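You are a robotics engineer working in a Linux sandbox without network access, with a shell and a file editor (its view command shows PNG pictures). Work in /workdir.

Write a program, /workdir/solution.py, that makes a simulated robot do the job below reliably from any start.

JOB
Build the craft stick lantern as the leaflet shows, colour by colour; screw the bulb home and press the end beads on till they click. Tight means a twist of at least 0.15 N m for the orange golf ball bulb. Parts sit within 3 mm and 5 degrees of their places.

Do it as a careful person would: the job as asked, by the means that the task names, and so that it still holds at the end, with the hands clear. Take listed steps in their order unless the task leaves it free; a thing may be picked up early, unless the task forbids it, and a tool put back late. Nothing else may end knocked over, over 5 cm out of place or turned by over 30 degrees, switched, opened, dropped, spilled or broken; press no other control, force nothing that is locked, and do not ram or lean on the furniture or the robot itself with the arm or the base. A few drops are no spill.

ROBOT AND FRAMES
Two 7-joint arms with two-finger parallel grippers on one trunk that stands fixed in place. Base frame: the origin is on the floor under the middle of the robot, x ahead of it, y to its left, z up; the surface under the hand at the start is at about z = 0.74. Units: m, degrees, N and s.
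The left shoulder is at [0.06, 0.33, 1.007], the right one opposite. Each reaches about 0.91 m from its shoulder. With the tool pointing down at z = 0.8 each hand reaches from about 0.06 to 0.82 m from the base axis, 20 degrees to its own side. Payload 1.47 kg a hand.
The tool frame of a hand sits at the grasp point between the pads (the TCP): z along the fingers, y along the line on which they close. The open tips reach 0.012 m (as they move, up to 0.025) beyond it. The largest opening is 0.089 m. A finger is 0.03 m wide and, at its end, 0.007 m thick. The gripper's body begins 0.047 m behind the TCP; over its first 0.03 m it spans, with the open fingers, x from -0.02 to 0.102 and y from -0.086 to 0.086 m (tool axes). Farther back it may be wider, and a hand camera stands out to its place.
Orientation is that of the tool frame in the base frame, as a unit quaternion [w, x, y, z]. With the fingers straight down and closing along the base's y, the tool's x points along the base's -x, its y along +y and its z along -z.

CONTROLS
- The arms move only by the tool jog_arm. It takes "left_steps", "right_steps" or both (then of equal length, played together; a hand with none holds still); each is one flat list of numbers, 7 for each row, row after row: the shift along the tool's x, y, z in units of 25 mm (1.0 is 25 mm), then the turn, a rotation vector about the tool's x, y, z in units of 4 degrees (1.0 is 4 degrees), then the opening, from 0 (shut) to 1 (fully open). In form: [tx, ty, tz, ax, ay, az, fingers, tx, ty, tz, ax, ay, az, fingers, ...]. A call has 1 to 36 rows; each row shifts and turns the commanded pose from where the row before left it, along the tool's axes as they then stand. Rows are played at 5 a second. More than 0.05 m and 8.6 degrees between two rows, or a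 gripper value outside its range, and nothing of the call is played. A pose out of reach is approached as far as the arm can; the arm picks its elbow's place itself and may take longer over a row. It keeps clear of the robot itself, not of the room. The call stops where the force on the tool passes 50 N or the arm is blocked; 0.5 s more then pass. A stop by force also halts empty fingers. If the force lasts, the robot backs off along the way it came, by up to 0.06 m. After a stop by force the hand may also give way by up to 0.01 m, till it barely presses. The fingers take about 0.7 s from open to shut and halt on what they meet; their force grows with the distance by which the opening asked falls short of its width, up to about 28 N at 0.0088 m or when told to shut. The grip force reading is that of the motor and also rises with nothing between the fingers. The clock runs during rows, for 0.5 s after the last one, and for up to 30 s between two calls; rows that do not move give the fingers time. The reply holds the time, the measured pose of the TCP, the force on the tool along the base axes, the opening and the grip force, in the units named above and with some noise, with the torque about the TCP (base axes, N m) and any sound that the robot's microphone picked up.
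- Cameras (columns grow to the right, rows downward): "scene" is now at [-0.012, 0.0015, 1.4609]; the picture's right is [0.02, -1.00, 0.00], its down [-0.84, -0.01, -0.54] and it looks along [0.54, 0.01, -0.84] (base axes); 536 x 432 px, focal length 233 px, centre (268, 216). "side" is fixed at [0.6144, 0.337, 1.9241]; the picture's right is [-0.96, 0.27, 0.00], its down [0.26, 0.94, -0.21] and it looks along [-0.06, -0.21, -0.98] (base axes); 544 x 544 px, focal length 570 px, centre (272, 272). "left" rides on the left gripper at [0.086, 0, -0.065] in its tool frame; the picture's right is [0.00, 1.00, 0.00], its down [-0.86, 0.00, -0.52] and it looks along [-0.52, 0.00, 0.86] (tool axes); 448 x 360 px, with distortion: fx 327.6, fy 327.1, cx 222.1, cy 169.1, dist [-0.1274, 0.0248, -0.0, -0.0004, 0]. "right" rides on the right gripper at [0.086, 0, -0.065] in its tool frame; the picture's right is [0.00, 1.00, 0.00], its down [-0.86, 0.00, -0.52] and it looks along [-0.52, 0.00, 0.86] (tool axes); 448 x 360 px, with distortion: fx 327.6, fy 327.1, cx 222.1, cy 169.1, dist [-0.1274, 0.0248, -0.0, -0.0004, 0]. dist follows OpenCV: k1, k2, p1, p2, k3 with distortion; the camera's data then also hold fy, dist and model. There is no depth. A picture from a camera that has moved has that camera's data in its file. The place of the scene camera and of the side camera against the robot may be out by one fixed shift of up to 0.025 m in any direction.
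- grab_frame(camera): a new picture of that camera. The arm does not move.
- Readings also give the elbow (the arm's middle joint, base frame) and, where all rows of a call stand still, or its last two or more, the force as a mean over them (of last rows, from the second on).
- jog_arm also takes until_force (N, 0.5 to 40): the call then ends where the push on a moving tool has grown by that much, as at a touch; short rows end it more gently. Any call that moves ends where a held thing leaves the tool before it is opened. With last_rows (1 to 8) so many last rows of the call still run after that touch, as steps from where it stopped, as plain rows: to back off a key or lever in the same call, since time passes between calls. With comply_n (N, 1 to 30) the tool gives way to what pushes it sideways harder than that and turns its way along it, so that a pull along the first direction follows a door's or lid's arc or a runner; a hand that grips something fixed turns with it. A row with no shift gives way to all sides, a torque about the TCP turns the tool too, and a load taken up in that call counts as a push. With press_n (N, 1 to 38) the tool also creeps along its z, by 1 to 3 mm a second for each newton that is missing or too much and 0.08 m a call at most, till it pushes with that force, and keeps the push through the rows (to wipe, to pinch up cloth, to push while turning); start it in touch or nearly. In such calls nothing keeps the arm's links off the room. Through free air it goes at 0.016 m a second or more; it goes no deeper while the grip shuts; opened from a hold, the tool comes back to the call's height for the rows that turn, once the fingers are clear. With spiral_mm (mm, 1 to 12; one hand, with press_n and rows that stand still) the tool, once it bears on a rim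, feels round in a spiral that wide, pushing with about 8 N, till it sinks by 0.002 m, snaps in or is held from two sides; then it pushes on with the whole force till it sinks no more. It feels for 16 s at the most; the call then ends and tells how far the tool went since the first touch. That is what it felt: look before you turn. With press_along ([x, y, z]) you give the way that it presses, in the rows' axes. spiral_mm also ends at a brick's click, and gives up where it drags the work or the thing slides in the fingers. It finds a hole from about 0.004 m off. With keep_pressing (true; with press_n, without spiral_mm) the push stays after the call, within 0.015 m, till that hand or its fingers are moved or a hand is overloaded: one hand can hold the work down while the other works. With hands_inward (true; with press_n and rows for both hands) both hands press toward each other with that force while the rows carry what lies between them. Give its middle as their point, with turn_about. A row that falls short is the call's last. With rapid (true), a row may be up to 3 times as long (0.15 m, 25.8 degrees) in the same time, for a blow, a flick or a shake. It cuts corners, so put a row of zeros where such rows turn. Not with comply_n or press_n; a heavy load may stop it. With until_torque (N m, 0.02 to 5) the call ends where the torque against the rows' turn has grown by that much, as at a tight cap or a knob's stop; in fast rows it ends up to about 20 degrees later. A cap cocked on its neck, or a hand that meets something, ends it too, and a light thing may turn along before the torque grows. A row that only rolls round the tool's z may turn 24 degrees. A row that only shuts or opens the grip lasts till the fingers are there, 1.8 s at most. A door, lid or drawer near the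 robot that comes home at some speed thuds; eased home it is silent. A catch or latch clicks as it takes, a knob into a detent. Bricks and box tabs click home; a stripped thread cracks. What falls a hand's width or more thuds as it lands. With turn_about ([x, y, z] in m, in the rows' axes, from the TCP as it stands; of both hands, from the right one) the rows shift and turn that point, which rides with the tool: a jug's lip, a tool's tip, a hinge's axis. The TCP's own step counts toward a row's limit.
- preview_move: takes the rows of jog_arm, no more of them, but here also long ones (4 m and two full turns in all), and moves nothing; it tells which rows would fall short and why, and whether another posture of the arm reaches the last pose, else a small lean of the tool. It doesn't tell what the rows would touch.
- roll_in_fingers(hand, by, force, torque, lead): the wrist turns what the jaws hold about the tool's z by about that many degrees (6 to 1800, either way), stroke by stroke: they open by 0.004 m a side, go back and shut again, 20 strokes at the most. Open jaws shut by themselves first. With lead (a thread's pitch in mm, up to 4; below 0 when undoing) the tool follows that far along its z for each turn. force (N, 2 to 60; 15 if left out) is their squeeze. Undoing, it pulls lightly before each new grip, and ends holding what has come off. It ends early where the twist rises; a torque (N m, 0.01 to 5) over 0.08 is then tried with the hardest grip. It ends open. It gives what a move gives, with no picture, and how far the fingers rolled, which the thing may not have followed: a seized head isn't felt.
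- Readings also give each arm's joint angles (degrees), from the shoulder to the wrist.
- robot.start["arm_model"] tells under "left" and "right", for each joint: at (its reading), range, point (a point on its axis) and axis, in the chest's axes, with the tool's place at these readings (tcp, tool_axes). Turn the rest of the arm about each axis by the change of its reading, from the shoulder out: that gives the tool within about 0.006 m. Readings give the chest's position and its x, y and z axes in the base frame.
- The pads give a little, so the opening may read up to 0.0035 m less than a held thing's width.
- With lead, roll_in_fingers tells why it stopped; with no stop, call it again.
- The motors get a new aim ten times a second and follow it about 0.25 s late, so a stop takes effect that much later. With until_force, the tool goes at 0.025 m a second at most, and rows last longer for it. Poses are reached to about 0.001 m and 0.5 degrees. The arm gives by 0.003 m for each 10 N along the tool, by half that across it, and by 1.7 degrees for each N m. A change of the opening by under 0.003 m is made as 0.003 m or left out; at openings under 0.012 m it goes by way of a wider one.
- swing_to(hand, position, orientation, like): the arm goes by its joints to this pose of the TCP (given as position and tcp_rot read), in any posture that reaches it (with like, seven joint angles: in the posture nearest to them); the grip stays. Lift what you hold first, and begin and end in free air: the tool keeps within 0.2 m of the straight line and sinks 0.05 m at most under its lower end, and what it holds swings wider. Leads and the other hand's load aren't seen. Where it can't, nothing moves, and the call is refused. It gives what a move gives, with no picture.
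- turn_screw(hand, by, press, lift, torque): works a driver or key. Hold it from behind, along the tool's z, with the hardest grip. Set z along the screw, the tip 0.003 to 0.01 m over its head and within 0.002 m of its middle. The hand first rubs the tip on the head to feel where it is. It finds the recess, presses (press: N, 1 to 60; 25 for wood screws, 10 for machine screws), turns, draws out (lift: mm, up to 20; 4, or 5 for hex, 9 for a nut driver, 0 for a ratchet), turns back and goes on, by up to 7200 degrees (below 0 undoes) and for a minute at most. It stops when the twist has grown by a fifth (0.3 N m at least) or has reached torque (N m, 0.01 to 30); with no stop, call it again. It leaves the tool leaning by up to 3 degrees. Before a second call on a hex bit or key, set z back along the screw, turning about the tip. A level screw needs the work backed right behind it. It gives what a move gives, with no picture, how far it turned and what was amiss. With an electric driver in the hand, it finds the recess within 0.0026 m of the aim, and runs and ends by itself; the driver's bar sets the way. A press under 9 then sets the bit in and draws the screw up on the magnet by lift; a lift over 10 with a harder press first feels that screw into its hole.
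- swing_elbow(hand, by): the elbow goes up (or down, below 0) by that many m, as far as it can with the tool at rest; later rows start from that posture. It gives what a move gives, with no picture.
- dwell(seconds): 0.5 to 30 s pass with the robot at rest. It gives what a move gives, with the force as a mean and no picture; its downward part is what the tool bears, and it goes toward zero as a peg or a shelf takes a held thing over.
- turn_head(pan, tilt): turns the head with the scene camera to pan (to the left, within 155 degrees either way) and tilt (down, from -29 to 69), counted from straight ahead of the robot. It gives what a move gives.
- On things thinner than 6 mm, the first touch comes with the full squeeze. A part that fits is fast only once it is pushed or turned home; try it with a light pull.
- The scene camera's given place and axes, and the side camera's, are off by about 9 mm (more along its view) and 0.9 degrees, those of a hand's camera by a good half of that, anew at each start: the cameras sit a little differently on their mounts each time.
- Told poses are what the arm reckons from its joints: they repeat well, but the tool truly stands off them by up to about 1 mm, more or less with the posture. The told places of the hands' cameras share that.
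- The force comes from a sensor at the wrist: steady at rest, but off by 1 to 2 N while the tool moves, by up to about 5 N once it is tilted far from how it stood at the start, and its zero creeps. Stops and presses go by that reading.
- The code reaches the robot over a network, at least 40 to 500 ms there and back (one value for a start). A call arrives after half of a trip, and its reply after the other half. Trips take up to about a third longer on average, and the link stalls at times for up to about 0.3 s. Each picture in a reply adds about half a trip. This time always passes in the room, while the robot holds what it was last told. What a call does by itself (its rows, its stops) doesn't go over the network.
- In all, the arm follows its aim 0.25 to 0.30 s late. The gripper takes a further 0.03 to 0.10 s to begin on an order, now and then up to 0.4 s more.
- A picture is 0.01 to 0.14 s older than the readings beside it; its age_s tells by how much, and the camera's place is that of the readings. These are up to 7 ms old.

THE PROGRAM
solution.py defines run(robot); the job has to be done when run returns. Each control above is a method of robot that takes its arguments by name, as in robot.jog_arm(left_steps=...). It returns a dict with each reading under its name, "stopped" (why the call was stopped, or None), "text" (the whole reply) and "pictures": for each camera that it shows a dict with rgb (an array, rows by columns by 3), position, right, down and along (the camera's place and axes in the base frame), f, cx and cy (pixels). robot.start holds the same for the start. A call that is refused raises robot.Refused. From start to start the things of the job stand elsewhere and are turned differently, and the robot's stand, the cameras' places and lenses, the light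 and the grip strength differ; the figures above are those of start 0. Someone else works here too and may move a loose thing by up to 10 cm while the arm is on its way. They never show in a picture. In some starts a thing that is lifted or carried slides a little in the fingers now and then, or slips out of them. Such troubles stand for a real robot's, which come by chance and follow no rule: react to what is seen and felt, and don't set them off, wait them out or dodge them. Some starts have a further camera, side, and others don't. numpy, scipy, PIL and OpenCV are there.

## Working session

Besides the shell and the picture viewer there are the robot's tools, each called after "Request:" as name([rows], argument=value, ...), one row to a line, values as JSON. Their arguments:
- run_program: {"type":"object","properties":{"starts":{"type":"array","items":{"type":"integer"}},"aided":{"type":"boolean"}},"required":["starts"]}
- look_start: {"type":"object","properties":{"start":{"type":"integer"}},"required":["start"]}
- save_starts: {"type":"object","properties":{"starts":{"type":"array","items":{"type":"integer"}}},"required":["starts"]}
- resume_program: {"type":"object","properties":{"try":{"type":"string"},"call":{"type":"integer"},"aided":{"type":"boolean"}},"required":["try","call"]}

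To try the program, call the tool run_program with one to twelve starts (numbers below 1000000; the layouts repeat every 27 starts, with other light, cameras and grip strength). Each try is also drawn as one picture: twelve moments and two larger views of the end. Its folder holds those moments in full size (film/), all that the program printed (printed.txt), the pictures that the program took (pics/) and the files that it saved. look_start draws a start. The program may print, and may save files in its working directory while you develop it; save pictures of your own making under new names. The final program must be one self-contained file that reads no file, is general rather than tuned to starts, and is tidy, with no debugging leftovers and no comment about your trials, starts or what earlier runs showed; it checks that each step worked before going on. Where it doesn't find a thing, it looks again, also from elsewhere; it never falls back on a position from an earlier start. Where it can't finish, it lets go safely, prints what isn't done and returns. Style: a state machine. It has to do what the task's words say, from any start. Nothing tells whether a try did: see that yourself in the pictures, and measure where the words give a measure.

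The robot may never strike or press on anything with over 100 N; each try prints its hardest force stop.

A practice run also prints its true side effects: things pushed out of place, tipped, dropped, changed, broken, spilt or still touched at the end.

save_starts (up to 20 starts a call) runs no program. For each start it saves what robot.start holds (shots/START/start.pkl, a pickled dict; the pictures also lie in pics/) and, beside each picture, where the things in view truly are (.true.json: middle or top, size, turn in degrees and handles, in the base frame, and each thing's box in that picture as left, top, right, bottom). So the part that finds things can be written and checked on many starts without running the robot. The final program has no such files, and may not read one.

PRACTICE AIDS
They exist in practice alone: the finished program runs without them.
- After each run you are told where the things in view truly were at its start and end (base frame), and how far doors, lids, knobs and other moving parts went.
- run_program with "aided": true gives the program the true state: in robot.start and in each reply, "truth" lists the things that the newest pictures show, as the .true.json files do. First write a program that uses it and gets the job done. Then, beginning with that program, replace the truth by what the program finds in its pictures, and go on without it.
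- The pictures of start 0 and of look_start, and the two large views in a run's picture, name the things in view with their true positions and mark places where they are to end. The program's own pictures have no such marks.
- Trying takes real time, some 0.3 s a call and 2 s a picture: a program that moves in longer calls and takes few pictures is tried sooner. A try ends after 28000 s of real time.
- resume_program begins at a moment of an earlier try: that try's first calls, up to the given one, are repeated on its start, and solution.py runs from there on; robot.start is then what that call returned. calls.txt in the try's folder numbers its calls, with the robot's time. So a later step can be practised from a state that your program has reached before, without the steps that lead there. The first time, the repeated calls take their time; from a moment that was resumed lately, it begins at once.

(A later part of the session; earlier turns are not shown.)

```bash
cd /workdir && cat src/g_world.py src/h_plan.py
```

```text
# ---------------------------------------------------------------- what is where

BOARD = 0.008          # thickness of the boards that the parts lie on
WALLS = (0.56, 0.63)   # the hands keep within this, ahead of the lantern and to its left
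ORIGIN, GRID = np.array([0.1, -0.8]), (550, 800)
CELLS = ORIGIN + CELL * np.moveaxis(np.indices(GRID), 0, -1)
KINDS = (*SLATS.values(), FRAME, BULB, BEAD)


def disc(radius):
    size = 2 * int(round(radius / CELL)) + 1
    return cv2.getStructuringElement(cv2.MORPH_ELLIPSE, (size, size))


def heights(pieces):
    """A map of the pieces' tops."""
    tops = np.zeros(GRID, np.float32)
    for piece in sorted(pieces, key=lambda piece: piece.points[:, 2].max()):
        outline = cv2.convexHull(np.round((piece.points[:, 1::-1] - ORIGIN[::-1]) / CELL * 16).astype(np.int32))
        cv2.fillConvexPoly(tops, outline, float(piece.points[:, 2].max()), shift=4)
    return tops


class World:
    """All that the pictures have told: the ground, the leaflet, the loose parts and the lantern."""

    def __init__(self):
        self.table = TABLE
        self.leaflet = None
        self.base = None
        self.built = []           # in the base's axes
        self.parts = []
        self.surveyed = False
        self.votes = np.zeros((3, *GRID), np.float32)    # bare table, board, something else

    def lantern(self):
        """The lantern as built so far, in the base's axes."""
        pieces = [piece for part in self.built for piece in part.pieces(0.2)
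                  if piece.colour not in ("hole", "metal", "black")]
        stacked = [max([PLATE_TOP] + [piece.points[:, 2].max() for piece in pieces if piece.spans(corner)])
                   for corner in CORNERS]
        return base_model(stacked) + pieces

    def lantern_in_place(self):
        return [] if self.base is None else [piece.placed(self.base) for piece in self.lantern()]

    def fit_base(self, shots, guess, slack=0.003, reaches=(6, 4, 3, 2.5, 2)):
        """The lantern fitted from a guess, or None if its posts don't show there."""
        level = pose((*guess[:2, 3], self.table)) @ turn("z", heading(guess[:3, 0]))
        fit = Fit(shots, self.lantern(), level, (slack, slack, 0.001, 0.1, 0.1, 600 * slack), reaches)
        posts = sum(piece.colour == "post" for piece in fit.pieces) if fit.seen >= 10 else 0
        return fit if fit.support > 0.45 and (fit.share("post") > 0.5 or posts < 12) else None

    def fit_mounted(self, shots, kind, place):
        """The pose (in the base's axes) of a part at its place or higher on its posts, or None."""
        above = [piece for piece in self.lantern_in_place() if piece.colour in ("post", "orange")]
        shots = shots if kind.round else [shot.without(above, 3) for shot in shots]
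        slack = (0.003, 0.003, 0.004, 5, 5, 1) if kind is BULB else (0.001, 0.001, 0.004, 2, 3, 1)
        fit = Fit(shots, kind.model, self.base @ place, slack)
        if fit.share(kind.colour) < 0.75:
            tilts = (0,) if kind.round else (0, -6, 6)
            guesses = [place @ shift(z=z) @ turn("y", tilt) for tilt in tilts
                       for z in np.arange(0, kind.mouth - place[2, 3] - 0.002, 0.006)]
            fit = max((Fit(shots, kind.model, self.base @ T, slack) for T in guesses), key=lambda fit: fit.score)
        seat = inv(self.base) @ fit.pose
        return seat if fit.share(kind.colour) > 0.55 and norm((seat - place)[:2, 3]) < 0.005 else None

    def find_base(self, shot):
        """Looks for the lantern anywhere in a picture."""
        guesses = plate_spots(shot, self.table)
        if self.built:
            globe = self.table + self.built[0].middle[2]
            guesses += [pose(point) @ turn("z", yaw) for point in round_blobs(shot, "orange", 0.0225, globe)
                        for yaw in range(0, 90, 9)]
        if self.base is not None:
            turns = [wrap(heading(T[:3, 0]) - heading(self.base[:3, 0]), 90) for T in guesses]
            guesses = [self.base] + [pose(T[:3, 3], self.base[:3, :3]) @ turn("z", a) for T, a in zip(guesses, turns)]
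        fits = [self.fit_base([shot], T, 0.008, (10, 7, 5, 3, 2.5, 2)) for T in guesses]
        return max((fit for fit in fits if fit and fit.seen > 150), key=lambda fit: fit.score, default=None)

    def behind_leaflet(self, points):
        sheet, width, _ = self.leaflet
        foot = frame_from(sheet[:3, 3], UP, sheet[:3, 0])
        local = apply(inv(foot), points)
        return np.where(np.abs(local[..., 0]) < width / 2, local[..., 1], -1)

    def observe(self, shot):
        """Brings the loose parts and the ground up to date with a picture."""
        shot = shot.without(self.lantern_in_place(), 9)
        for part in list(self.parts):
            if shot.shows(apply(part.pose, part.kind.hull)).mean() > 0.8:
                fit = Fit([shot], part.kind.model, part.pose, part.kind.slack)
                if part.pose[2, 2] < 0.9 or not part.kind.believes(fit):
                    fit = part.identify([shot], self.table)
                if part.kind.believes(fit):
                    part.pose = fit.pose
                else:
                    self.parts.remove(part)
        for kind in KINDS:
            if sum(part.kind is kind for part in self.built) < kind.count:
                for fit in kind.find(shot.without(self.loose_pieces()), self.table):
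                    self.add(Part(kind, fit.pose))
        self.paint(shot.without(self.loose_pieces()))
        self.votes[2][cv2.dilate(heights(self.loose_pieces()), disc(0.005)) > 0] = 0

    def loose_pieces(self):
        return [piece for part in self.parts for piece in part.pieces()]

    def add(self, part):
        same = any(other.kind is part.kind and norm(other.middle - part.middle) < 0.012 for other in self.parts)
        printed = self.leaflet and self.behind_leaflet(part.middle) > 0.005
        if not same and not printed and -0.01 < part.middle[2] - self.table < 0.09:
            self.parts.append(part)

    def paint(self, shot):
        low, high = (np.clip((shot.eye[:2] + d - ORIGIN) / CELL, 0, GRID).astype(int) for d in (-0.36, 0.36))
        box = np.s_[low[0]:high[0], low[1]:high[1]]
        points = np.dstack([CELLS[box], np.full(CELLS[box].shape[:2], self.table + BOARD)])
        seen, pixels = shot.shows(points), shot.project(points)
        weight = seen * (shot.eye[2] - self.table) ** 2 / norm(points - shot.eye) ** 4
        colours = shot.colours
        for votes, image in zip(self.votes, (colours["grey"], colours["board"],
                                             colours["coloured"] * (1 - colours["board"]))):
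            votes[box] = votes[box] * (1 - 0.3 * seen) + weight * sample(image.astype(np.float32), pixels)


class Terrain:
    """The world as a map of heights."""

    def __init__(self, world):
        self.table = world.table
        votes = np.stack([cv2.blur(layer, (3, 3)) for layer in world.votes])
        self.seen = votes.sum(0) > 0.5
        other = self.seen & (votes.argmax(0) == 2)
        self.other = cv2.morphologyEx(other.astype(np.uint8), cv2.MORPH_OPEN, disc(0.002)) > 0
        nearest = ndimage.distance_transform_edt(~self.seen | other, return_distances=False, return_indices=True)
        board = (votes[1] > votes[0])[tuple(nearest)].astype(np.uint8)
        self.board = cv2.morphologyEx(board, cv2.MORPH_OPEN, disc(0.012)) > 0
        self.floor = (self.table + BOARD * self.board).astype(np.float32)
        self.height = np.maximum(self.floor, heights(world.loose_pieces() + world.lantern_in_place()))
        if not world.surveyed:
            self.height[:] = self.table + POST_TOP + np.clip(CELLS[..., 0] - 0.8, 0, 0.15)
        if world.base is not None:
            self.height[np.any(CELLS - world.base[:2, 3] > WALLS, -1)] = 2.0
        if world.leaflet:
            sheet, _, top = world.leaflet
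            depth = world.behind_leaflet(np.dstack([CELLS, self.floor]))
            slope = np.minimum(depth / norm(sheet[:2, 1]), top) * sheet[2, 1]
            self.height = np.maximum(self.height, self.table + slope.astype(np.float32))
        self.doubt = cv2.dilate(self.other.astype(np.float32), disc(0.004)) * (self.table + 0.045)
        self.maps = {}

    def grown(self, margin):
        """The heights with everything wider by the margin; wide margins take in the things of unknown shape."""
        if margin not in self.maps:
            surface = np.maximum(self.height, self.doubt) if margin > 0.02 else self.height
            self.maps[margin] = cv2.dilate(surface, disc(margin))
        return self.maps[margin]

    @staticmethod
    def under(surface, points):
        """How far under a map's surface the points are."""
        cells = np.clip(np.rint((points[..., :2] - ORIGIN.astype(np.float32)) / CELL).astype(np.int32), 0,
                        np.array(GRID, np.int32) - 1)
        return surface[cells[..., 0], cells[..., 1]] - points[..., 2]

    def sunk(self, points, margin):
        """How far each cloud of points has to rise to be clear of things that are wider by the margin."""
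        return self.under(self.grown(margin), points).max(-1)

    def benches(self, radius, lantern, shoulders):
        """Free and level places round the lantern to put a part down, within easy reach."""
        edge = cv2.morphologyEx(self.board.astype(np.uint8), cv2.MORPH_GRADIENT, disc(0.002)) > 0
        room = ndimage.distance_transform_edt(self.seen & ~self.other & ~edge & (self.height <= self.floor)) * CELL
        near_work = np.all(np.abs(CELLS - lantern[:2]) < (0.16, 0.33), -1)
        off = [np.abs(norm(CELLS - shoulder[:2]) - 0.56) for shoulder in shoulders]
        spots = []
        for awkward in off + off + [np.maximum(*off)]:
            merit = np.where(near_work & (room > radius), np.minimum(room, 0.11) - 0.5 * awkward, -np.inf)
            for spot in spots:
                merit[norm(CELLS - spot[:2]) < 0.07] = -np.inf
            cell = np.unravel_index(merit.argmax(), GRID)
            if np.isfinite(merit[cell]):
                spots.append(np.append(CELLS[cell], self.floor[cell]))
        return spots


# ---------------------------------------------------------------- planning: costs of poses, routes of parts, paths

HOVER = 0.05           # a hand comes down on a part from this far above its grasp
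MARGINS = (0.006, 0.003)       # the room on each side of a part between open fingers
REGRASP = 6            # the cost of changing the grasp once

Choice = namedtuple("Choice", "cost arm tool opening grasp goal")


def spread(poses, points):
    """The points as they stand at each of the poses."""
    poses = np.asarray(poses, np.float32)
    return points.astype(np.float32) @ poses[:, :3, :3].transpose(0, 2, 1) + poses[:, None, :3, 3]


def lifted(poses, by):
    poses = np.array(poses)
    poses[..., 2, 3] += by
    return poses


def crowding(terrain, tools, opening, may_lift=0.0):
    """The cost of being near things for a hand at these poses, and the lift (up to may_lift) that helps."""
    cost, lift = np.full(len(tools), np.inf), np.zeros(len(tools))
    rows = np.flatnonzero(tools[:, 2, 2] < -0.35)
    hand = hand_points(round(opening, 3))
    backs = np.abs(hand[0][:, 1]) > opening / 2 + 0.005
    for chunk in np.array_split(rows, len(rows) // 500 + 1) if len(rows) else ():
        fingers, body = (spread(tools[chunk], points) for points in hand)
        tight = np.maximum(terrain.sunk(fingers, 0.002) + 0.001, terrain.sunk(body, 0.006) + 0.003)
        wide = np.maximum(terrain.sunk(fingers[:, backs], 0.008), terrain.sunk(body, 0.012) + 0.004)
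        lift[chunk] = np.clip(np.maximum(tight + 0.001, wide * (may_lift > 0.02)), 0, may_lift)
        tight, wide = tight - lift[chunk], wide - lift[chunk]
        doubt = sum(ramp(terrain.under(terrain.doubt, points), 0, 0.03).sum(1) for points in (fingers, body))
        cost[chunk] = np.where(tight > 0.005, np.inf, 30 * ramp(tight, 0, 0.005)) + 1.5 * ramp(wide, 0, 0.006)
        cost[chunk] += np.minimum(doubt / 8, 20)
    return cost, lift


def strain(terrain, arm, tools, cost, rise=HOVER):
    """The cost with that of the arm's posture added, at the poses and higher by rise."""
    cost, rise = cost.copy(), np.broadcast_to(rise, len(tools))
    for height in (0 * rise, rise):
        rows = np.flatnonzero(np.isfinite(cost))
        if len(rows):
            q, awkward = arm.kin.solve(lifted(tools[rows], height[rows]))
            forearm = arm.kin.forearm(q)
            by_other_arm = np.any((forearm[..., 1] * arm.side < -0.15) & (forearm[..., 2] > 1.2), 1)
            cost[rows] += np.where(by_other_arm | (terrain.sunk(forearm, 0.055) > -0.055), np.inf, awkward / 2)
    return cost


class Routes:
    """The cheapest ways for a part of a kind from where it lies to one of the places (in the base's axes).

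    If no grasp serves for both ends, the part is put down and taken anew, or given to the other hand.
    """

    def __init__(self, world, arms, kind, places, base=None):
        self.world, self.arms, self.kind, self.places = world, arms, kind, places
        self.base = world.base if base is None else base
        self.terrain = Terrain(world)
        self.rests, self.from_rest = [], None
        self.to_go = {arm: np.array([self.mount(arm, grasp).cost for grasp in kind.grasps]) for arm in arms}

    def mount(self, arm, grasp):
        """The best way to bring the held part home: tool is the lowest pose that the hand can go down to."""
        best = Choice(np.inf, arm, None, grasp.width + 0.008, grasp, None)
        for place in self.places if grasp.exact else ():
            twins = np.array(self.kind.twins(place))
            entry = self.kind.mouth - place[2, 3]
            tools = self.base @ twins @ grasp.tool
            cost, lift = crowding(self.terrain, tools, best.opening, entry - self.kind.engage)
            cost = strain(self.terrain, arm, lifted(tools, lift), cost + 20 * lift, entry - lift + 0.025)
            k = cost.argmin()
            if cost[k] < best.cost:
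                best = best._replace(cost=cost[k], tool=lifted(tools[k], lift[k]), goal=twins[k])
        return best

    def access(self, poses, grasp, margin, arms, may_lift, tilts=(0,)):
        """For parts at the poses: each arm's cost of the grasp, with the hand's pose."""
        about = [pose(self.kind.anchor) @ turn("y", tilt) @ pose(-self.kind.anchor) for tilt in tilts]
        ways = [[twin @ tilt for twin in self.kind.twins(T) for tilt in about] for T in poses]
        tools = np.concatenate(ways) @ grasp.tool
        cost, lift = crowding(self.terrain, tools, grasp.width + 2 * margin, may_lift)
        cost += np.resize(np.abs(tilts), len(cost)) / 8 + 300 * lift + 300 * (MARGINS[0] - margin)
        tools = lifted(tools, lift)
        ends = np.cumsum([len(way) for way in ways])
        found = {}
        for arm in arms:
            total = strain(self.terrain, arm, tools, cost)
            rows = [start + total[start:end].argmin() for start, end in zip([0, *ends], ends)]
            found[arm] = total[rows], tools[rows]
        return found

    def release(self, grasp, arms):
        return self.access(self.rests, grasp, 0.004, arms, self.kind.release_drop, self.kind.release_tilts)

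    def deepen(self):
        """Takes in the routes with up to three changes of grasp."""
        if self.from_rest is not None:
            return
        kind, arms = self.kind, self.arms
        radius = min(kind.size / 2 + 0.02, 0.095)
        spots = self.terrain.benches(radius, self.base[:3, 3], [arm.kin.shoulder for arm in arms])
        self.rests = [pose(spot) @ rest for spot in spots for rest in kind.rests()]
        self.from_rest = np.zeros(0)
        for arm, other in (arms, arms[::-1]):
            self.to_go[arm] = np.minimum(self.to_go[arm], [self.hand_over(arm, other, g).cost for g in kind.grasps])
        if not self.rests:
            return
        taking = [self.access(self.rests, grasp, MARGINS[0], arms, kind.give) for grasp in kind.grasps]
        putting = [self.release(grasp, arms) for grasp in kind.grasps]
        for _ in range(3):
            self.from_rest = np.min([take[arm][0] + grasp.cost + self.to_go[arm][k] for arm in arms
                                     for k, (grasp, take) in enumerate(zip(kind.grasps, taking))], 0)
            for arm in arms:
                by_rest = [np.min(put[arm][0] + self.from_rest) + REGRASP for put in putting]
                self.to_go[arm] = np.minimum(self.to_go[arm], by_rest)

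    def set_down(self, arm, grasp):
        """The best way to put the held part down for another grasp."""
        if not self.rests:
            return Choice(np.inf, arm, None, 0, grasp, None)
        cost, tools = self.release(grasp, [arm])[arm]
        k = np.argmin(cost + self.from_rest)
        return Choice(cost[k] + self.from_rest[k] + REGRASP, arm, tools[k], grasp.width + 0.01, grasp, self.rests[k])

    def hand_over(self, giver, taker, held):
        """The best way for the other hand to take a slat that is held from below or from the side."""
        best = Choice(np.inf, taker, None, 0, held, None)
        if not isinstance(self.kind, Slat) or held.tool[2, 2] < -0.5:
            return best
        giving = cKDTree(apply(held.tool, np.vstack(hand_points(round(held.width + 0.012, 3)))))
        air = np.array([pose((x, 0, self.world.table + 0.3)) @ turn("z", yaw) @ turn("x", roll) @ turn("y", pitch)
                        for x in (0.42, 0.52) for yaw in range(0, 360, 30) for roll in range(0, 360, 30)
                        for pitch in (0, -45, 45)])

        def reach(arm, tools, cost):
            cost = np.where((tools[:, 1, 2] * arm.side < -0.4) & (tools[:, 2, 2] < 0.3), cost, np.inf)
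            return strain(self.terrain, arm, tools, cost, 0.0)

        given = reach(giver, air @ held.tool, np.zeros(len(air)))
        for grasp, twin in product(self.kind.grasps, self.kind.twins(np.eye(4))):
            tool, opening = twin @ grasp.tool, grasp.width + 0.016
            if grasp.exact and giving.query(apply(tool, np.vstack(hand_points(round(opening, 3)))))[0].min() > 0.009:
                cost = reach(taker, air @ tool, given) + grasp.cost + self.mount(taker, grasp).cost + REGRASP
                k = cost.argmin()
                if cost[k] < best.cost:
                    best = Choice(cost[k], taker, air[k] @ tool, opening, grasp, air[k])
        return best

    def pick(self, part, failed=()):
        """The best way to take a loose part; failed holds the hand's poses of earlier tries."""
        best = Choice(np.inf, None, None, 0, None, None)
        for (k, grasp), margin in product(enumerate(self.kind.grasps), MARGINS):
            arms = [arm for arm in self.arms if grasp.cost + self.to_go[arm][k] < best.cost]
            found = self.access([part.pose], grasp, margin, arms, self.kind.give) if arms else {}
            for arm, (cost, tools) in found.items():
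                cost = cost[0] + grasp.cost + self.to_go[arm][k] + arm.parked * 0.5
                cost += sum(4 * (np.less(apart(T, tools[0]), (0.01, 18))).all() for T in failed)
                if cost < best.cost:
                    best = Choice(cost, arm, tools[0], grasp.width + 2 * margin, grasp, None)
        return best


def press_pose(terrain, arms, centre, radius):
    """The best (arm, pose) for shut fingers to bear on a ball from above."""
    tools = np.array([hand_down(centre, yaw, pitch) @ shift(z=-radius - tip_reach(0))
                      for pitch in range(0, 41, 8) for yaw in range(0, 360, 15)])
    cost = crowding(terrain, lifted(tools, 0.008), 0.0)[0] + 30 * (1 + tools[:, 2, 2])
    return cheapest([strain(terrain, arm, tools, cost, 0.03) + arm.parked for arm in arms], arms, tools)


def screwing_pose(terrain, arms, centre):
    """The best (arm, pose) to turn the bulb from, with the wrist free to roll either way."""
    tools = np.array([hand_down(centre, yaw) @ shift(z=0.018 - tip_reach(0.045)) for yaw in range(0, 360, 15)])
    return cheapest([strain(terrain, arm, tools, np.abs(arm.kin.solve(tools)[0][:, 6]) / 60) + arm.parked / 2
                     for arm in arms], arms, tools)


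def cheapest(costs, arms, tools):
    if not np.isfinite(np.min(costs)):
        raise OutOfReach("no hand can get there")
    arm, k = np.unravel_index(np.argmin(costs), np.shape(costs))
    return arms[arm], tools[k]


def viewpoint(terrain, arms, target, distance, earlier):
    """The best (arm, pose) for a clear look at the target, from elsewhere than the earlier pictures."""
    directions = [UP] + [apply(turn("z", azimuth) @ turn("y", tilt), UP)
                         for tilt in (20, 40) for azimuth in range(0, 360, 30)]
    tools, cost = [], []
    for direction in directions:
        eye = target + distance * direction
        blocked = terrain.sunk(np.linspace(target + 0.05 * direction, eye, 40), 0.012) > 0
        angles = [np.degrees(np.arccos(min(1, np.dot(direction, unit(shot.eye - target))))) for shot in earlier]
        price = 30 * blocked + sum(max(0, 50 - angle) ** 2 / 150 for angle in angles)
        price += 0 if earlier else 8 * (1 - direction[2])
        for roll in range(0, 360, 30):
            tools.append(frame_from(eye, -direction, np.array([0, 1.0, 0])) @ turn("z", roll) @ inv(MOUNT))
            cost.append(price + 2 * (1 + tools[-1][2, 2]))
    tools = np.array(tools)
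    clear = terrain.sunk(spread(tools, np.vstack(hand_points(0.07))), 0.03) < -0.035
    cost = np.where(clear & (tools[:, 2, 2] < -0.3), cost, np.inf)
    return cheapest([strain(terrain, arm, tools, cost, 0.0) + np.abs(arm.kin.solve(tools)[0] - arm.joints).max(1) / 60
                     + 2 * arm.parked for arm in arms], arms, tools)


def path(terrain, arm, goal, cloud):
    """A way for a hand with this cloud of points: up to a first pose, a swing to a second, down to the goal."""
    def ladder(T):
        back = unit((arm.kin.shoulder - T[:3, 3]) * (1, 1, 0))
        rungs = [(rise + pull / 2, pose(UP * rise + back * pull) @ T)
                 for rise in (0, 0.03, 0.06, 0.1, 0.14, 0.19, 0.25) for pull in (0, 0.6 * rise, 0.6 * rise + 0.06)]
        q, awkward = arm.kin.solve([rung for _, rung in rungs])
        depth = max(0, terrain.sunk(apply(T, cloud), 0.004)) + 0.001
        for (price, rung), posture, extra in zip(rungs, q, awkward):
            line = [pose(p, T[:3, :3]) for p in np.linspace(T[:3, 3], rung[:3, 3], 8)]
            if np.isfinite(extra) and terrain.sunk(spread(line, cloud), 0.004).max() < depth:
                yield price + extra / 100, rung, posture

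    now = arm.kin.solve([arm.aim])[0][0]
    starts = [(price, T, arm.joints + q - now) for price, T, q in ladder(arm.aim)] or [(0, arm.aim, arm.joints)]
    for start, end in sorted(product(starts, ladder(goal)), key=lambda pair: pair[0][0] + pair[1][0]):
        postures = np.linspace(start[2], end[2], 6 + int(np.abs(end[2] - start[2]).max() / 3))
        tools = arm.kin.forward(np.radians(postures))[0]
        if (terrain.sunk(spread(tools, cloud), 0.025).max() < -0.015
                and terrain.sunk(arm.kin.forearm(postures), 0.055).max() < -0.065):
            return start[1], end[1], end[2]
    raise OutOfReach(f"there is no clear way for the {arm.name} arm")
```

```bash
cd /workdir && cat src/i_crew.py; sed -n 1,260p src/j_job.py
```

```text
# ---------------------------------------------------------------- moving about and looking

class Crew:
    """Both arms at work in the world: one is out while the other waits high up on its own side."""

    def __init__(self, robot, world):
        self.robot, self.world = robot, world
        self.left, self.right = self.arms = [Arm(robot, name) for name in ("left", "right")]

    def other(self, arm):
        return self.left if arm is self.right else self.right

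    @staticmethod
    def cloud(arm):
        """Points on the hand and on what it holds."""
        gap = arm.grasp.width if arm.held else arm.opening
        return np.vstack([*hand_points(round(gap, 3))] + ([apply(arm.held.pose, arm.held.kind.hull)] if arm.held else []))

    def travel(self, arm, goal, alone=True):
        """Takes the hand to the goal, clear of everything known."""
        if alone:
            self.park(self.other(arm))
        terrain, cloud = Terrain(self.world), self.cloud(arm)
        distance, degrees = apart(arm.aim, goal)
        line = [pose(p, T[:3, :3]) for p in np.linspace(arm.aim[:3, 3], goal[:3, 3], 12) for T in (arm.aim, goal)]
        arm.parked = False
        if distance > 0.12 or degrees > 8 or terrain.sunk(spread(line, cloud), 0.004).max() > -0.002:
            first, second, posture = path(terrain, arm, goal, cloud)
            arm.go(first)
            arm.swing(second, posture)
        arm.go(goal, step=0.02)

    def park(self, arm):
        if not arm.parked:
            self.travel(arm, hand_down((0.43, 0.35 * arm.side, self.world.table + 0.56), 0, 55), alone=False)
            arm.parked = True

    def rise(self, arm, height=HOVER):
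        """Straight up, as far as the arm reaches."""
        goals = [lifted(arm.aim, part * height) for part in (1, 0.7, 0.4)]
        reachable = [T for T, cost in zip(goals, arm.kin.solve(goals)[1]) if np.isfinite(cost)]
        arm.go((reachable or goals)[0], step=0.012)

    def look(self, arm):
        arm.settle()
        picture = self.robot.grab_frame(camera=arm.name)["pictures"][arm.name]
        return Shot(picture, arm.tool[:3, 3], arm.gap, arm.mount_error)

    def look_from(self, arm, tool):
        self.travel(arm, tool)
        return self.look(arm)

    def look_at(self, target, distance, earlier=()):
        """A picture of the target by whichever empty hand has the better view."""
        arms = [arm for arm in self.arms if not arm.held]
        arm, tool = viewpoint(Terrain(self.world), arms, target, distance, earlier)
        arm.grip(max(arm.opening, 0.07))
        return self.look_from(arm, tool)

    @staticmethod
    def gripping(arm):
        return -0.0045 < arm.gap - arm.grasp.width < 0.003

    def look_in_hand(self, arm):
        """Measures how the held part sits in the fingers; gives the picture of all else."""
        shot, kind = self.look(arm), arm.held.kind
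        if arm.gap < arm.grasp.width / 2 - 0.002:
            raise Trouble(f"the {kind.name} is not in the fingers")
        fit = Fit([shot], kind.model, shot.tool @ arm.held.pose, kind.slack_in_hand)
        if fit.support < 0.8:
            pads = shift(z=tip_reach(arm.grasp.width) - 0.01)
            slides = [pads @ shift(x, 0, z) @ turn("y", angle) @ inv(pads) for x in (0, -0.007, 0.007)
                      for z in (0, 0.005) for angle in (0, -7, 7, -15, 15, -25, 25, -40, 40, -60, 60)]
            others = (Fit([shot], kind.model, shot.tool @ slide @ arm.held.pose, kind.slack_in_hand) for slide in slides)
            better = max(others, key=lambda other: other.score)
            fit = better if better.score > 1.15 * fit.score else fit
        if fit.share(kind.colour) < 0.5:
            raise Trouble(f"the {kind.name} does not show in the fingers")
        arm.held.pose = inv(shot.tool) @ fit.pose
        return shot.without(arm.held.moved(shot.tool).pieces())

    def let_go(self, arm, opening):
        arm.grip(opening)
        arm.held = None


# ---------------------------------------------------------------- the job

LAYERS = ("green", "yellow", "red", "green", "yellow", "red")
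BULB_SET_IN, BULB_HOME = 0.0625, 0.056    # the height of its tip over the base's foot
THREAD_LEAD = 3.6
TIGHT = 0.15
DIRECT = 9             # a route that costs less needs no second thought
TRIES = 14             # for each part


def leaflet_steps():
    """(kind, places in the base's axes), in the leaflet's order."""
    steps = [(BULB, [shift(z=BULB_SET_IN)])]
    for k, colour in enumerate(LAYERS):
        across = turn("z", 0 if k % 2 else 90)
        steps.append((SLATS[colour], [across @ shift(0, y, PLATE_TOP + k * LAYER) for y in (-PITCH, PITCH)]))
    top = PLATE_TOP + len(LAYERS) * LAYER
    return steps + [(FRAME, [shift(z=top)]), (BEAD, [shift(x, y, top + 0.017) for x, y in CORNERS])]


def view_pose(target, distance, yaw, pitch):
    """The pose of a hand whose camera looks at the target from that distance."""
    T = hand_down((0, 0, 0), yaw, pitch)
    return pose(np.array(target) - apply(T @ MOUNT, (0, 0, distance))) @ T


class Job:
    """A state machine: each state is a method that does its work and returns the next state."""

    def __init__(self, robot):
        self.world = World()
        self.crew = Crew(robot, self.world)
        self.steps = leaflet_steps()
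        self.shots = []           # the pictures that the present state relies on
        self.routes = self.part = self.arm = self.choice = None
        self.place = None         # where a part is being mounted, in the base's axes
        self.tries = self.misses = 0
        self.failed = []          # grasps that came to nothing

    def run(self):
        state = self.survey
        while state:
            try:
                state = state()
            except Trouble as trouble:
                print(f"{state.__name__}: {trouble}")
                self.tries += 1
                state = None if state == self.stop else self.recover
            if self.tries > TRIES and state:
                state = self.stop

    @property
    def kind(self):
        return self.steps[0][0]

    # ------------------------------------------------------------ getting to know the table

    def survey(self):
        """Finds the base, the leaflet and the parts, and how each hand's camera sits."""
        world, crew = self.world, self.crew
        for arm in sorted(crew.arms, key=lambda arm: arm.side * arm.aim[1, 3]):
            crew.park(arm)
        overview = self.sight_base()
        x, y = world.base[:2, 3]
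        shots = self.survey_side(crew.right)
        overview.remount(crew.right.mount_error)
        for back, apart_by in ((0.5, 0.03), (0.56, 0.04), (0.46, 0.02)):
            pair = [crew.look_from(crew.right, view_pose((0.9, y - 0.28 + side * apart_by, world.table + 0.11), back, 0, 70))
                    for side in (1, -1)]
            world.leaflet = find_leaflet(pair, world.table)
            if world.leaflet:
                break
        centre = np.array([x, y, world.table + 0.1])
        close = [crew.look_at(centre, 0.27)]
        close.append(crew.look_at(centre, 0.27, close))
        rough = world.find_base(close[0])
        fit = rough and Fit(close, base_model(), rough.pose, (0.004, 0.004, 0.01, 0.1, 0.1, 2))
        if not fit or fit.share("post") < 0.5:
            raise Trouble("the base does not show from close by")
        world.base, world.table = fit.pose, fit.pose[2, 3]
        shots += [overview, crew.look_from(crew.right, view_pose((0.79, y + 0.03, world.table), 0.42, 25, 42))]
        for shot in shots + close + self.survey_side(crew.left):
            world.observe(shot)
        world.surveyed = True
        self.orient_lantern()
        return self.choose

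    def sight_base(self):
        for x, y in ((0.53, 0), (0.53, -0.2), (0.53, 0.2), (0.7, 0), (0.4, 0)):
            shot = self.crew.look_from(self.crew.right, view_pose((x, y, self.world.table), 0.47, 25, 28))
            guesses = plate_spots(shot, self.world.table)
            fits = [Fit([shot], base_model(), T, (0.01, 0.01, 0.01, 1, 1, 4), (10, 7, 5, 3, 2)) for T in guesses]
            for fit in fits:
                if fit.support > 0.5 and fit.seen > 150:
                    self.world.base = fit.pose
                    return shot
        raise Trouble("the base is nowhere to be seen")

    def survey_side(self, arm):
        """Pictures of the slats on one side from several directions; they also calibrate that hand's camera."""
        table = self.world.table
        target = self.world.base[:3, 3] + (0.08, 0.3 * arm.side, 0.01)
        views = [(-0.02, 0.46, 0, 31), (0.06, 0.34, 0, 45), (0, 0.3, 90, 0), (0, 0.3, -90, 0),
                 (0, 0.32, 45, 15), (0, 0.32, -45, 15), (-0.05, 0.3, 0, 5)]
        shots, sightings = [], []
        for ahead, distance, yaw, pitch in views:
            tool = view_pose(target + (ahead, 0, 0), distance, yaw, pitch)
            if not np.isfinite(arm.kin.solve([tool])[1][0]):
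                continue
            shots.append(self.crew.look_from(arm, tool))
            fits = [fit for kind in SLATS.values() for fit in kind.find(shots[-1], table)]
            sightings += [(shots[-1], fit.pose) for fit in fits if fit.share("hole") > 0.6]
            error = calibrate(sightings) if len(shots) >= 4 else None
            if error is not None:
                arm.mount_error = error
                for shot in shots:
                    shot.remount(error)
                return shots
        raise Trouble(f"too few slats show to calibrate the {arm.name} camera")

    def orient_lantern(self):
        """The base looks the same from four sides: take the one from which the frame goes on best."""
        def cost(base):
            routes = Routes(self.world, self.crew.arms, *self.steps[-2], base)
            regrasped = REGRASP + 3 + min(costs.min() for costs in routes.to_go.values())
            return min([regrasped] + [routes.pick(part).cost for part in self.world.parts if part.kind is FRAME])

        self.world.base = min((self.world.base, self.world.base @ turn("z", 90)), key=cost)

    # ------------------------------------------------------------ fetching a part

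    def plan(self):
        self.routes = self.routes or Routes(self.world, self.crew.arms, *self.steps[0])
        self.routes.terrain = Terrain(self.world)
        return self.routes

    def choose(self):
        """Takes on the handiest part for the present step."""
        if not self.steps:
            return self.stop
        parts = [part for part in self.world.parts if part.kind is self.kind]
        if not parts:
            return self.search
        routes = self.plan()
        self.part = min(parts, key=lambda part: routes.pick(part, self.failed).cost) if parts[1:] else parts[0]
        return self.inspect

    def search(self):
        """Looks over the table, from where the part was last known outward, and then again from elsewhere."""
        world = self.world
        spots = [np.array([x, world.base[1, 3] + y, world.table])
                 for x in (0.36, 0.58, 0.8) for y in (-0.5, -0.25, 0, 0.25, 0.45)]
        last = np.append(self.part.middle[:2], world.table) if self.part else world.base[:3, 3]
        spots = [last] + sorted(spots, key=lambda spot: norm(spot - last))
        seen = [[] for _ in spots]
        for distance, (spot, earlier) in product((0.36, 0.3, 0.3), zip(spots, seen)):
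            try:
                earlier.append(self.crew.look_at(spot, distance, earlier))
            except OutOfReach:
                continue
            world.observe(earlier[-1])
            if any(part.kind is self.kind for part in world.parts):
                return self.choose
        print(f"No {self.kind.name} is to be found.")
        return self.stop

    def inspect(self):
        """Close looks from several sides tell just how the part lies."""
        world, part, self.shots = self.world, self.part, []
        while len(self.shots) < part.kind.looks:
            shot = self.crew.look_at(part.middle, 0.19 + 0.4 * part.kind.size, self.shots)
            world.observe(shot)
            if part not in world.parts:
                self.tries += 0.5
                return self.choose
            self.shots.append(shot.without(world.lantern_in_place()))
        fit = part.identify(self.shots, world.table)
        if not part.kind.believes(fit):
            world.parts.remove(part)
            raise Trouble(f"the pictures of the {part.kind.name} do not agree")
        part.pose = fit.pose
        return self.pick

    def still_there(self, arm):
        """Whether the part lies where it did; the new picture then adds to its pose."""
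        part, kind = self.part, self.part.kind
        shot = self.crew.look(arm)
        fit = Fit([shot], kind.model, part.pose, kind.slack)
        if fit.share(kind.colour) < 0.5 or norm(apply(fit.pose, kind.anchor) - part.middle) > 0.004:
            return False
        self.shots.append(shot)
        part.pose = Fit(self.shots, kind.model, part.pose, kind.slack, (3, 2.5, 2)).pose
        return True

    def pick(self):
        crew, part, kind, routes = self.crew, self.part, self.part.kind, self.plan()
        choice = routes.pick(part, self.failed)
        if choice.cost > DIRECT:
            routes.deepen()
            choice = routes.pick(part, self.failed)
        if not np.isfinite(choice.cost):
            raise Trouble(f"there is no way to take the {kind.name}")
        arm, planned = choice.arm, part.middle
        self.arm = arm
        crew.travel(arm, lifted(choice.tool, HOVER))
        arm.grip(choice.opening)
        there = self.still_there(arm)
        if there:
            self.failed.append(choice.tool)
            tool = pose(part.middle - planned) @ choice.tool
            arm.go(lifted(tool, HOVER - 0.012))
            arm.go(tool, step=0.005, until_force=4)
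            there = self.still_there(arm)
            self.failed.pop()
        if not there:
            raise Trouble(f"the {kind.name} is not where it was")
        arm.grasp = choice.grasp
        arm.grip(0)
        if not crew.gripping(arm):
            self.failed.append(choice.tool)
            arm.grip(choice.opening)
            raise Trouble(f"the fingers did not close on the {kind.name} as they should")
        meant = choice.tool @ inv(choice.grasp.tool)
        twin = min(kind.twins(part.pose, 3), key=lambda T: apart(T, meant)[1])
        arm.held = Part(kind, inv(arm.tool) @ twin)
        self.world.parts.remove(part)
        crew.rise(arm)
        crew.look_in_hand(arm)
        return self.route

    def route(self):
        """Decides what the hand does with the part that it holds."""
        arm, routes = self.arm, self.plan()
        grasp = arm.grasp._replace(tool=inv(arm.held.pose))
        options = [(routes.mount(arm, grasp), self.mount)]
        if options[0][0].cost > DIRECT:
            routes.deepen()
            options += [(routes.set_down(arm, grasp), self.set_down),
                        (routes.hand_over(arm, self.crew.other(arm), grasp), self.hand_over)]
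        self.choice, state = min(options, key=lambda option: option[0].cost)
        return state if np.isfinite(self.choice.cost) else self.lay_aside

    def set_down(self):
        """Puts the part down in a way from which it can be taken better."""
        crew, arm, choice = self.crew, self.arm, self.choice
        crew.travel(arm, lifted(choice.tool, HOVER - 0.01))
        arm.move(choice.tool, step=0.004, until_force=3)
        self.part = Part(arm.held.kind, choice.goal)
        self.world.parts.append(self.part)
        crew.let_go(arm, choice.opening)
        crew.rise(arm)
        self.tries += 1
        return self.inspect

    def lay_aside(self):
        """Puts down what a hand holds, however it hangs there."""
        crew, arm, world = self.crew, self.arm, self.world
        terrain, kind = Terrain(world), arm.held.kind
```

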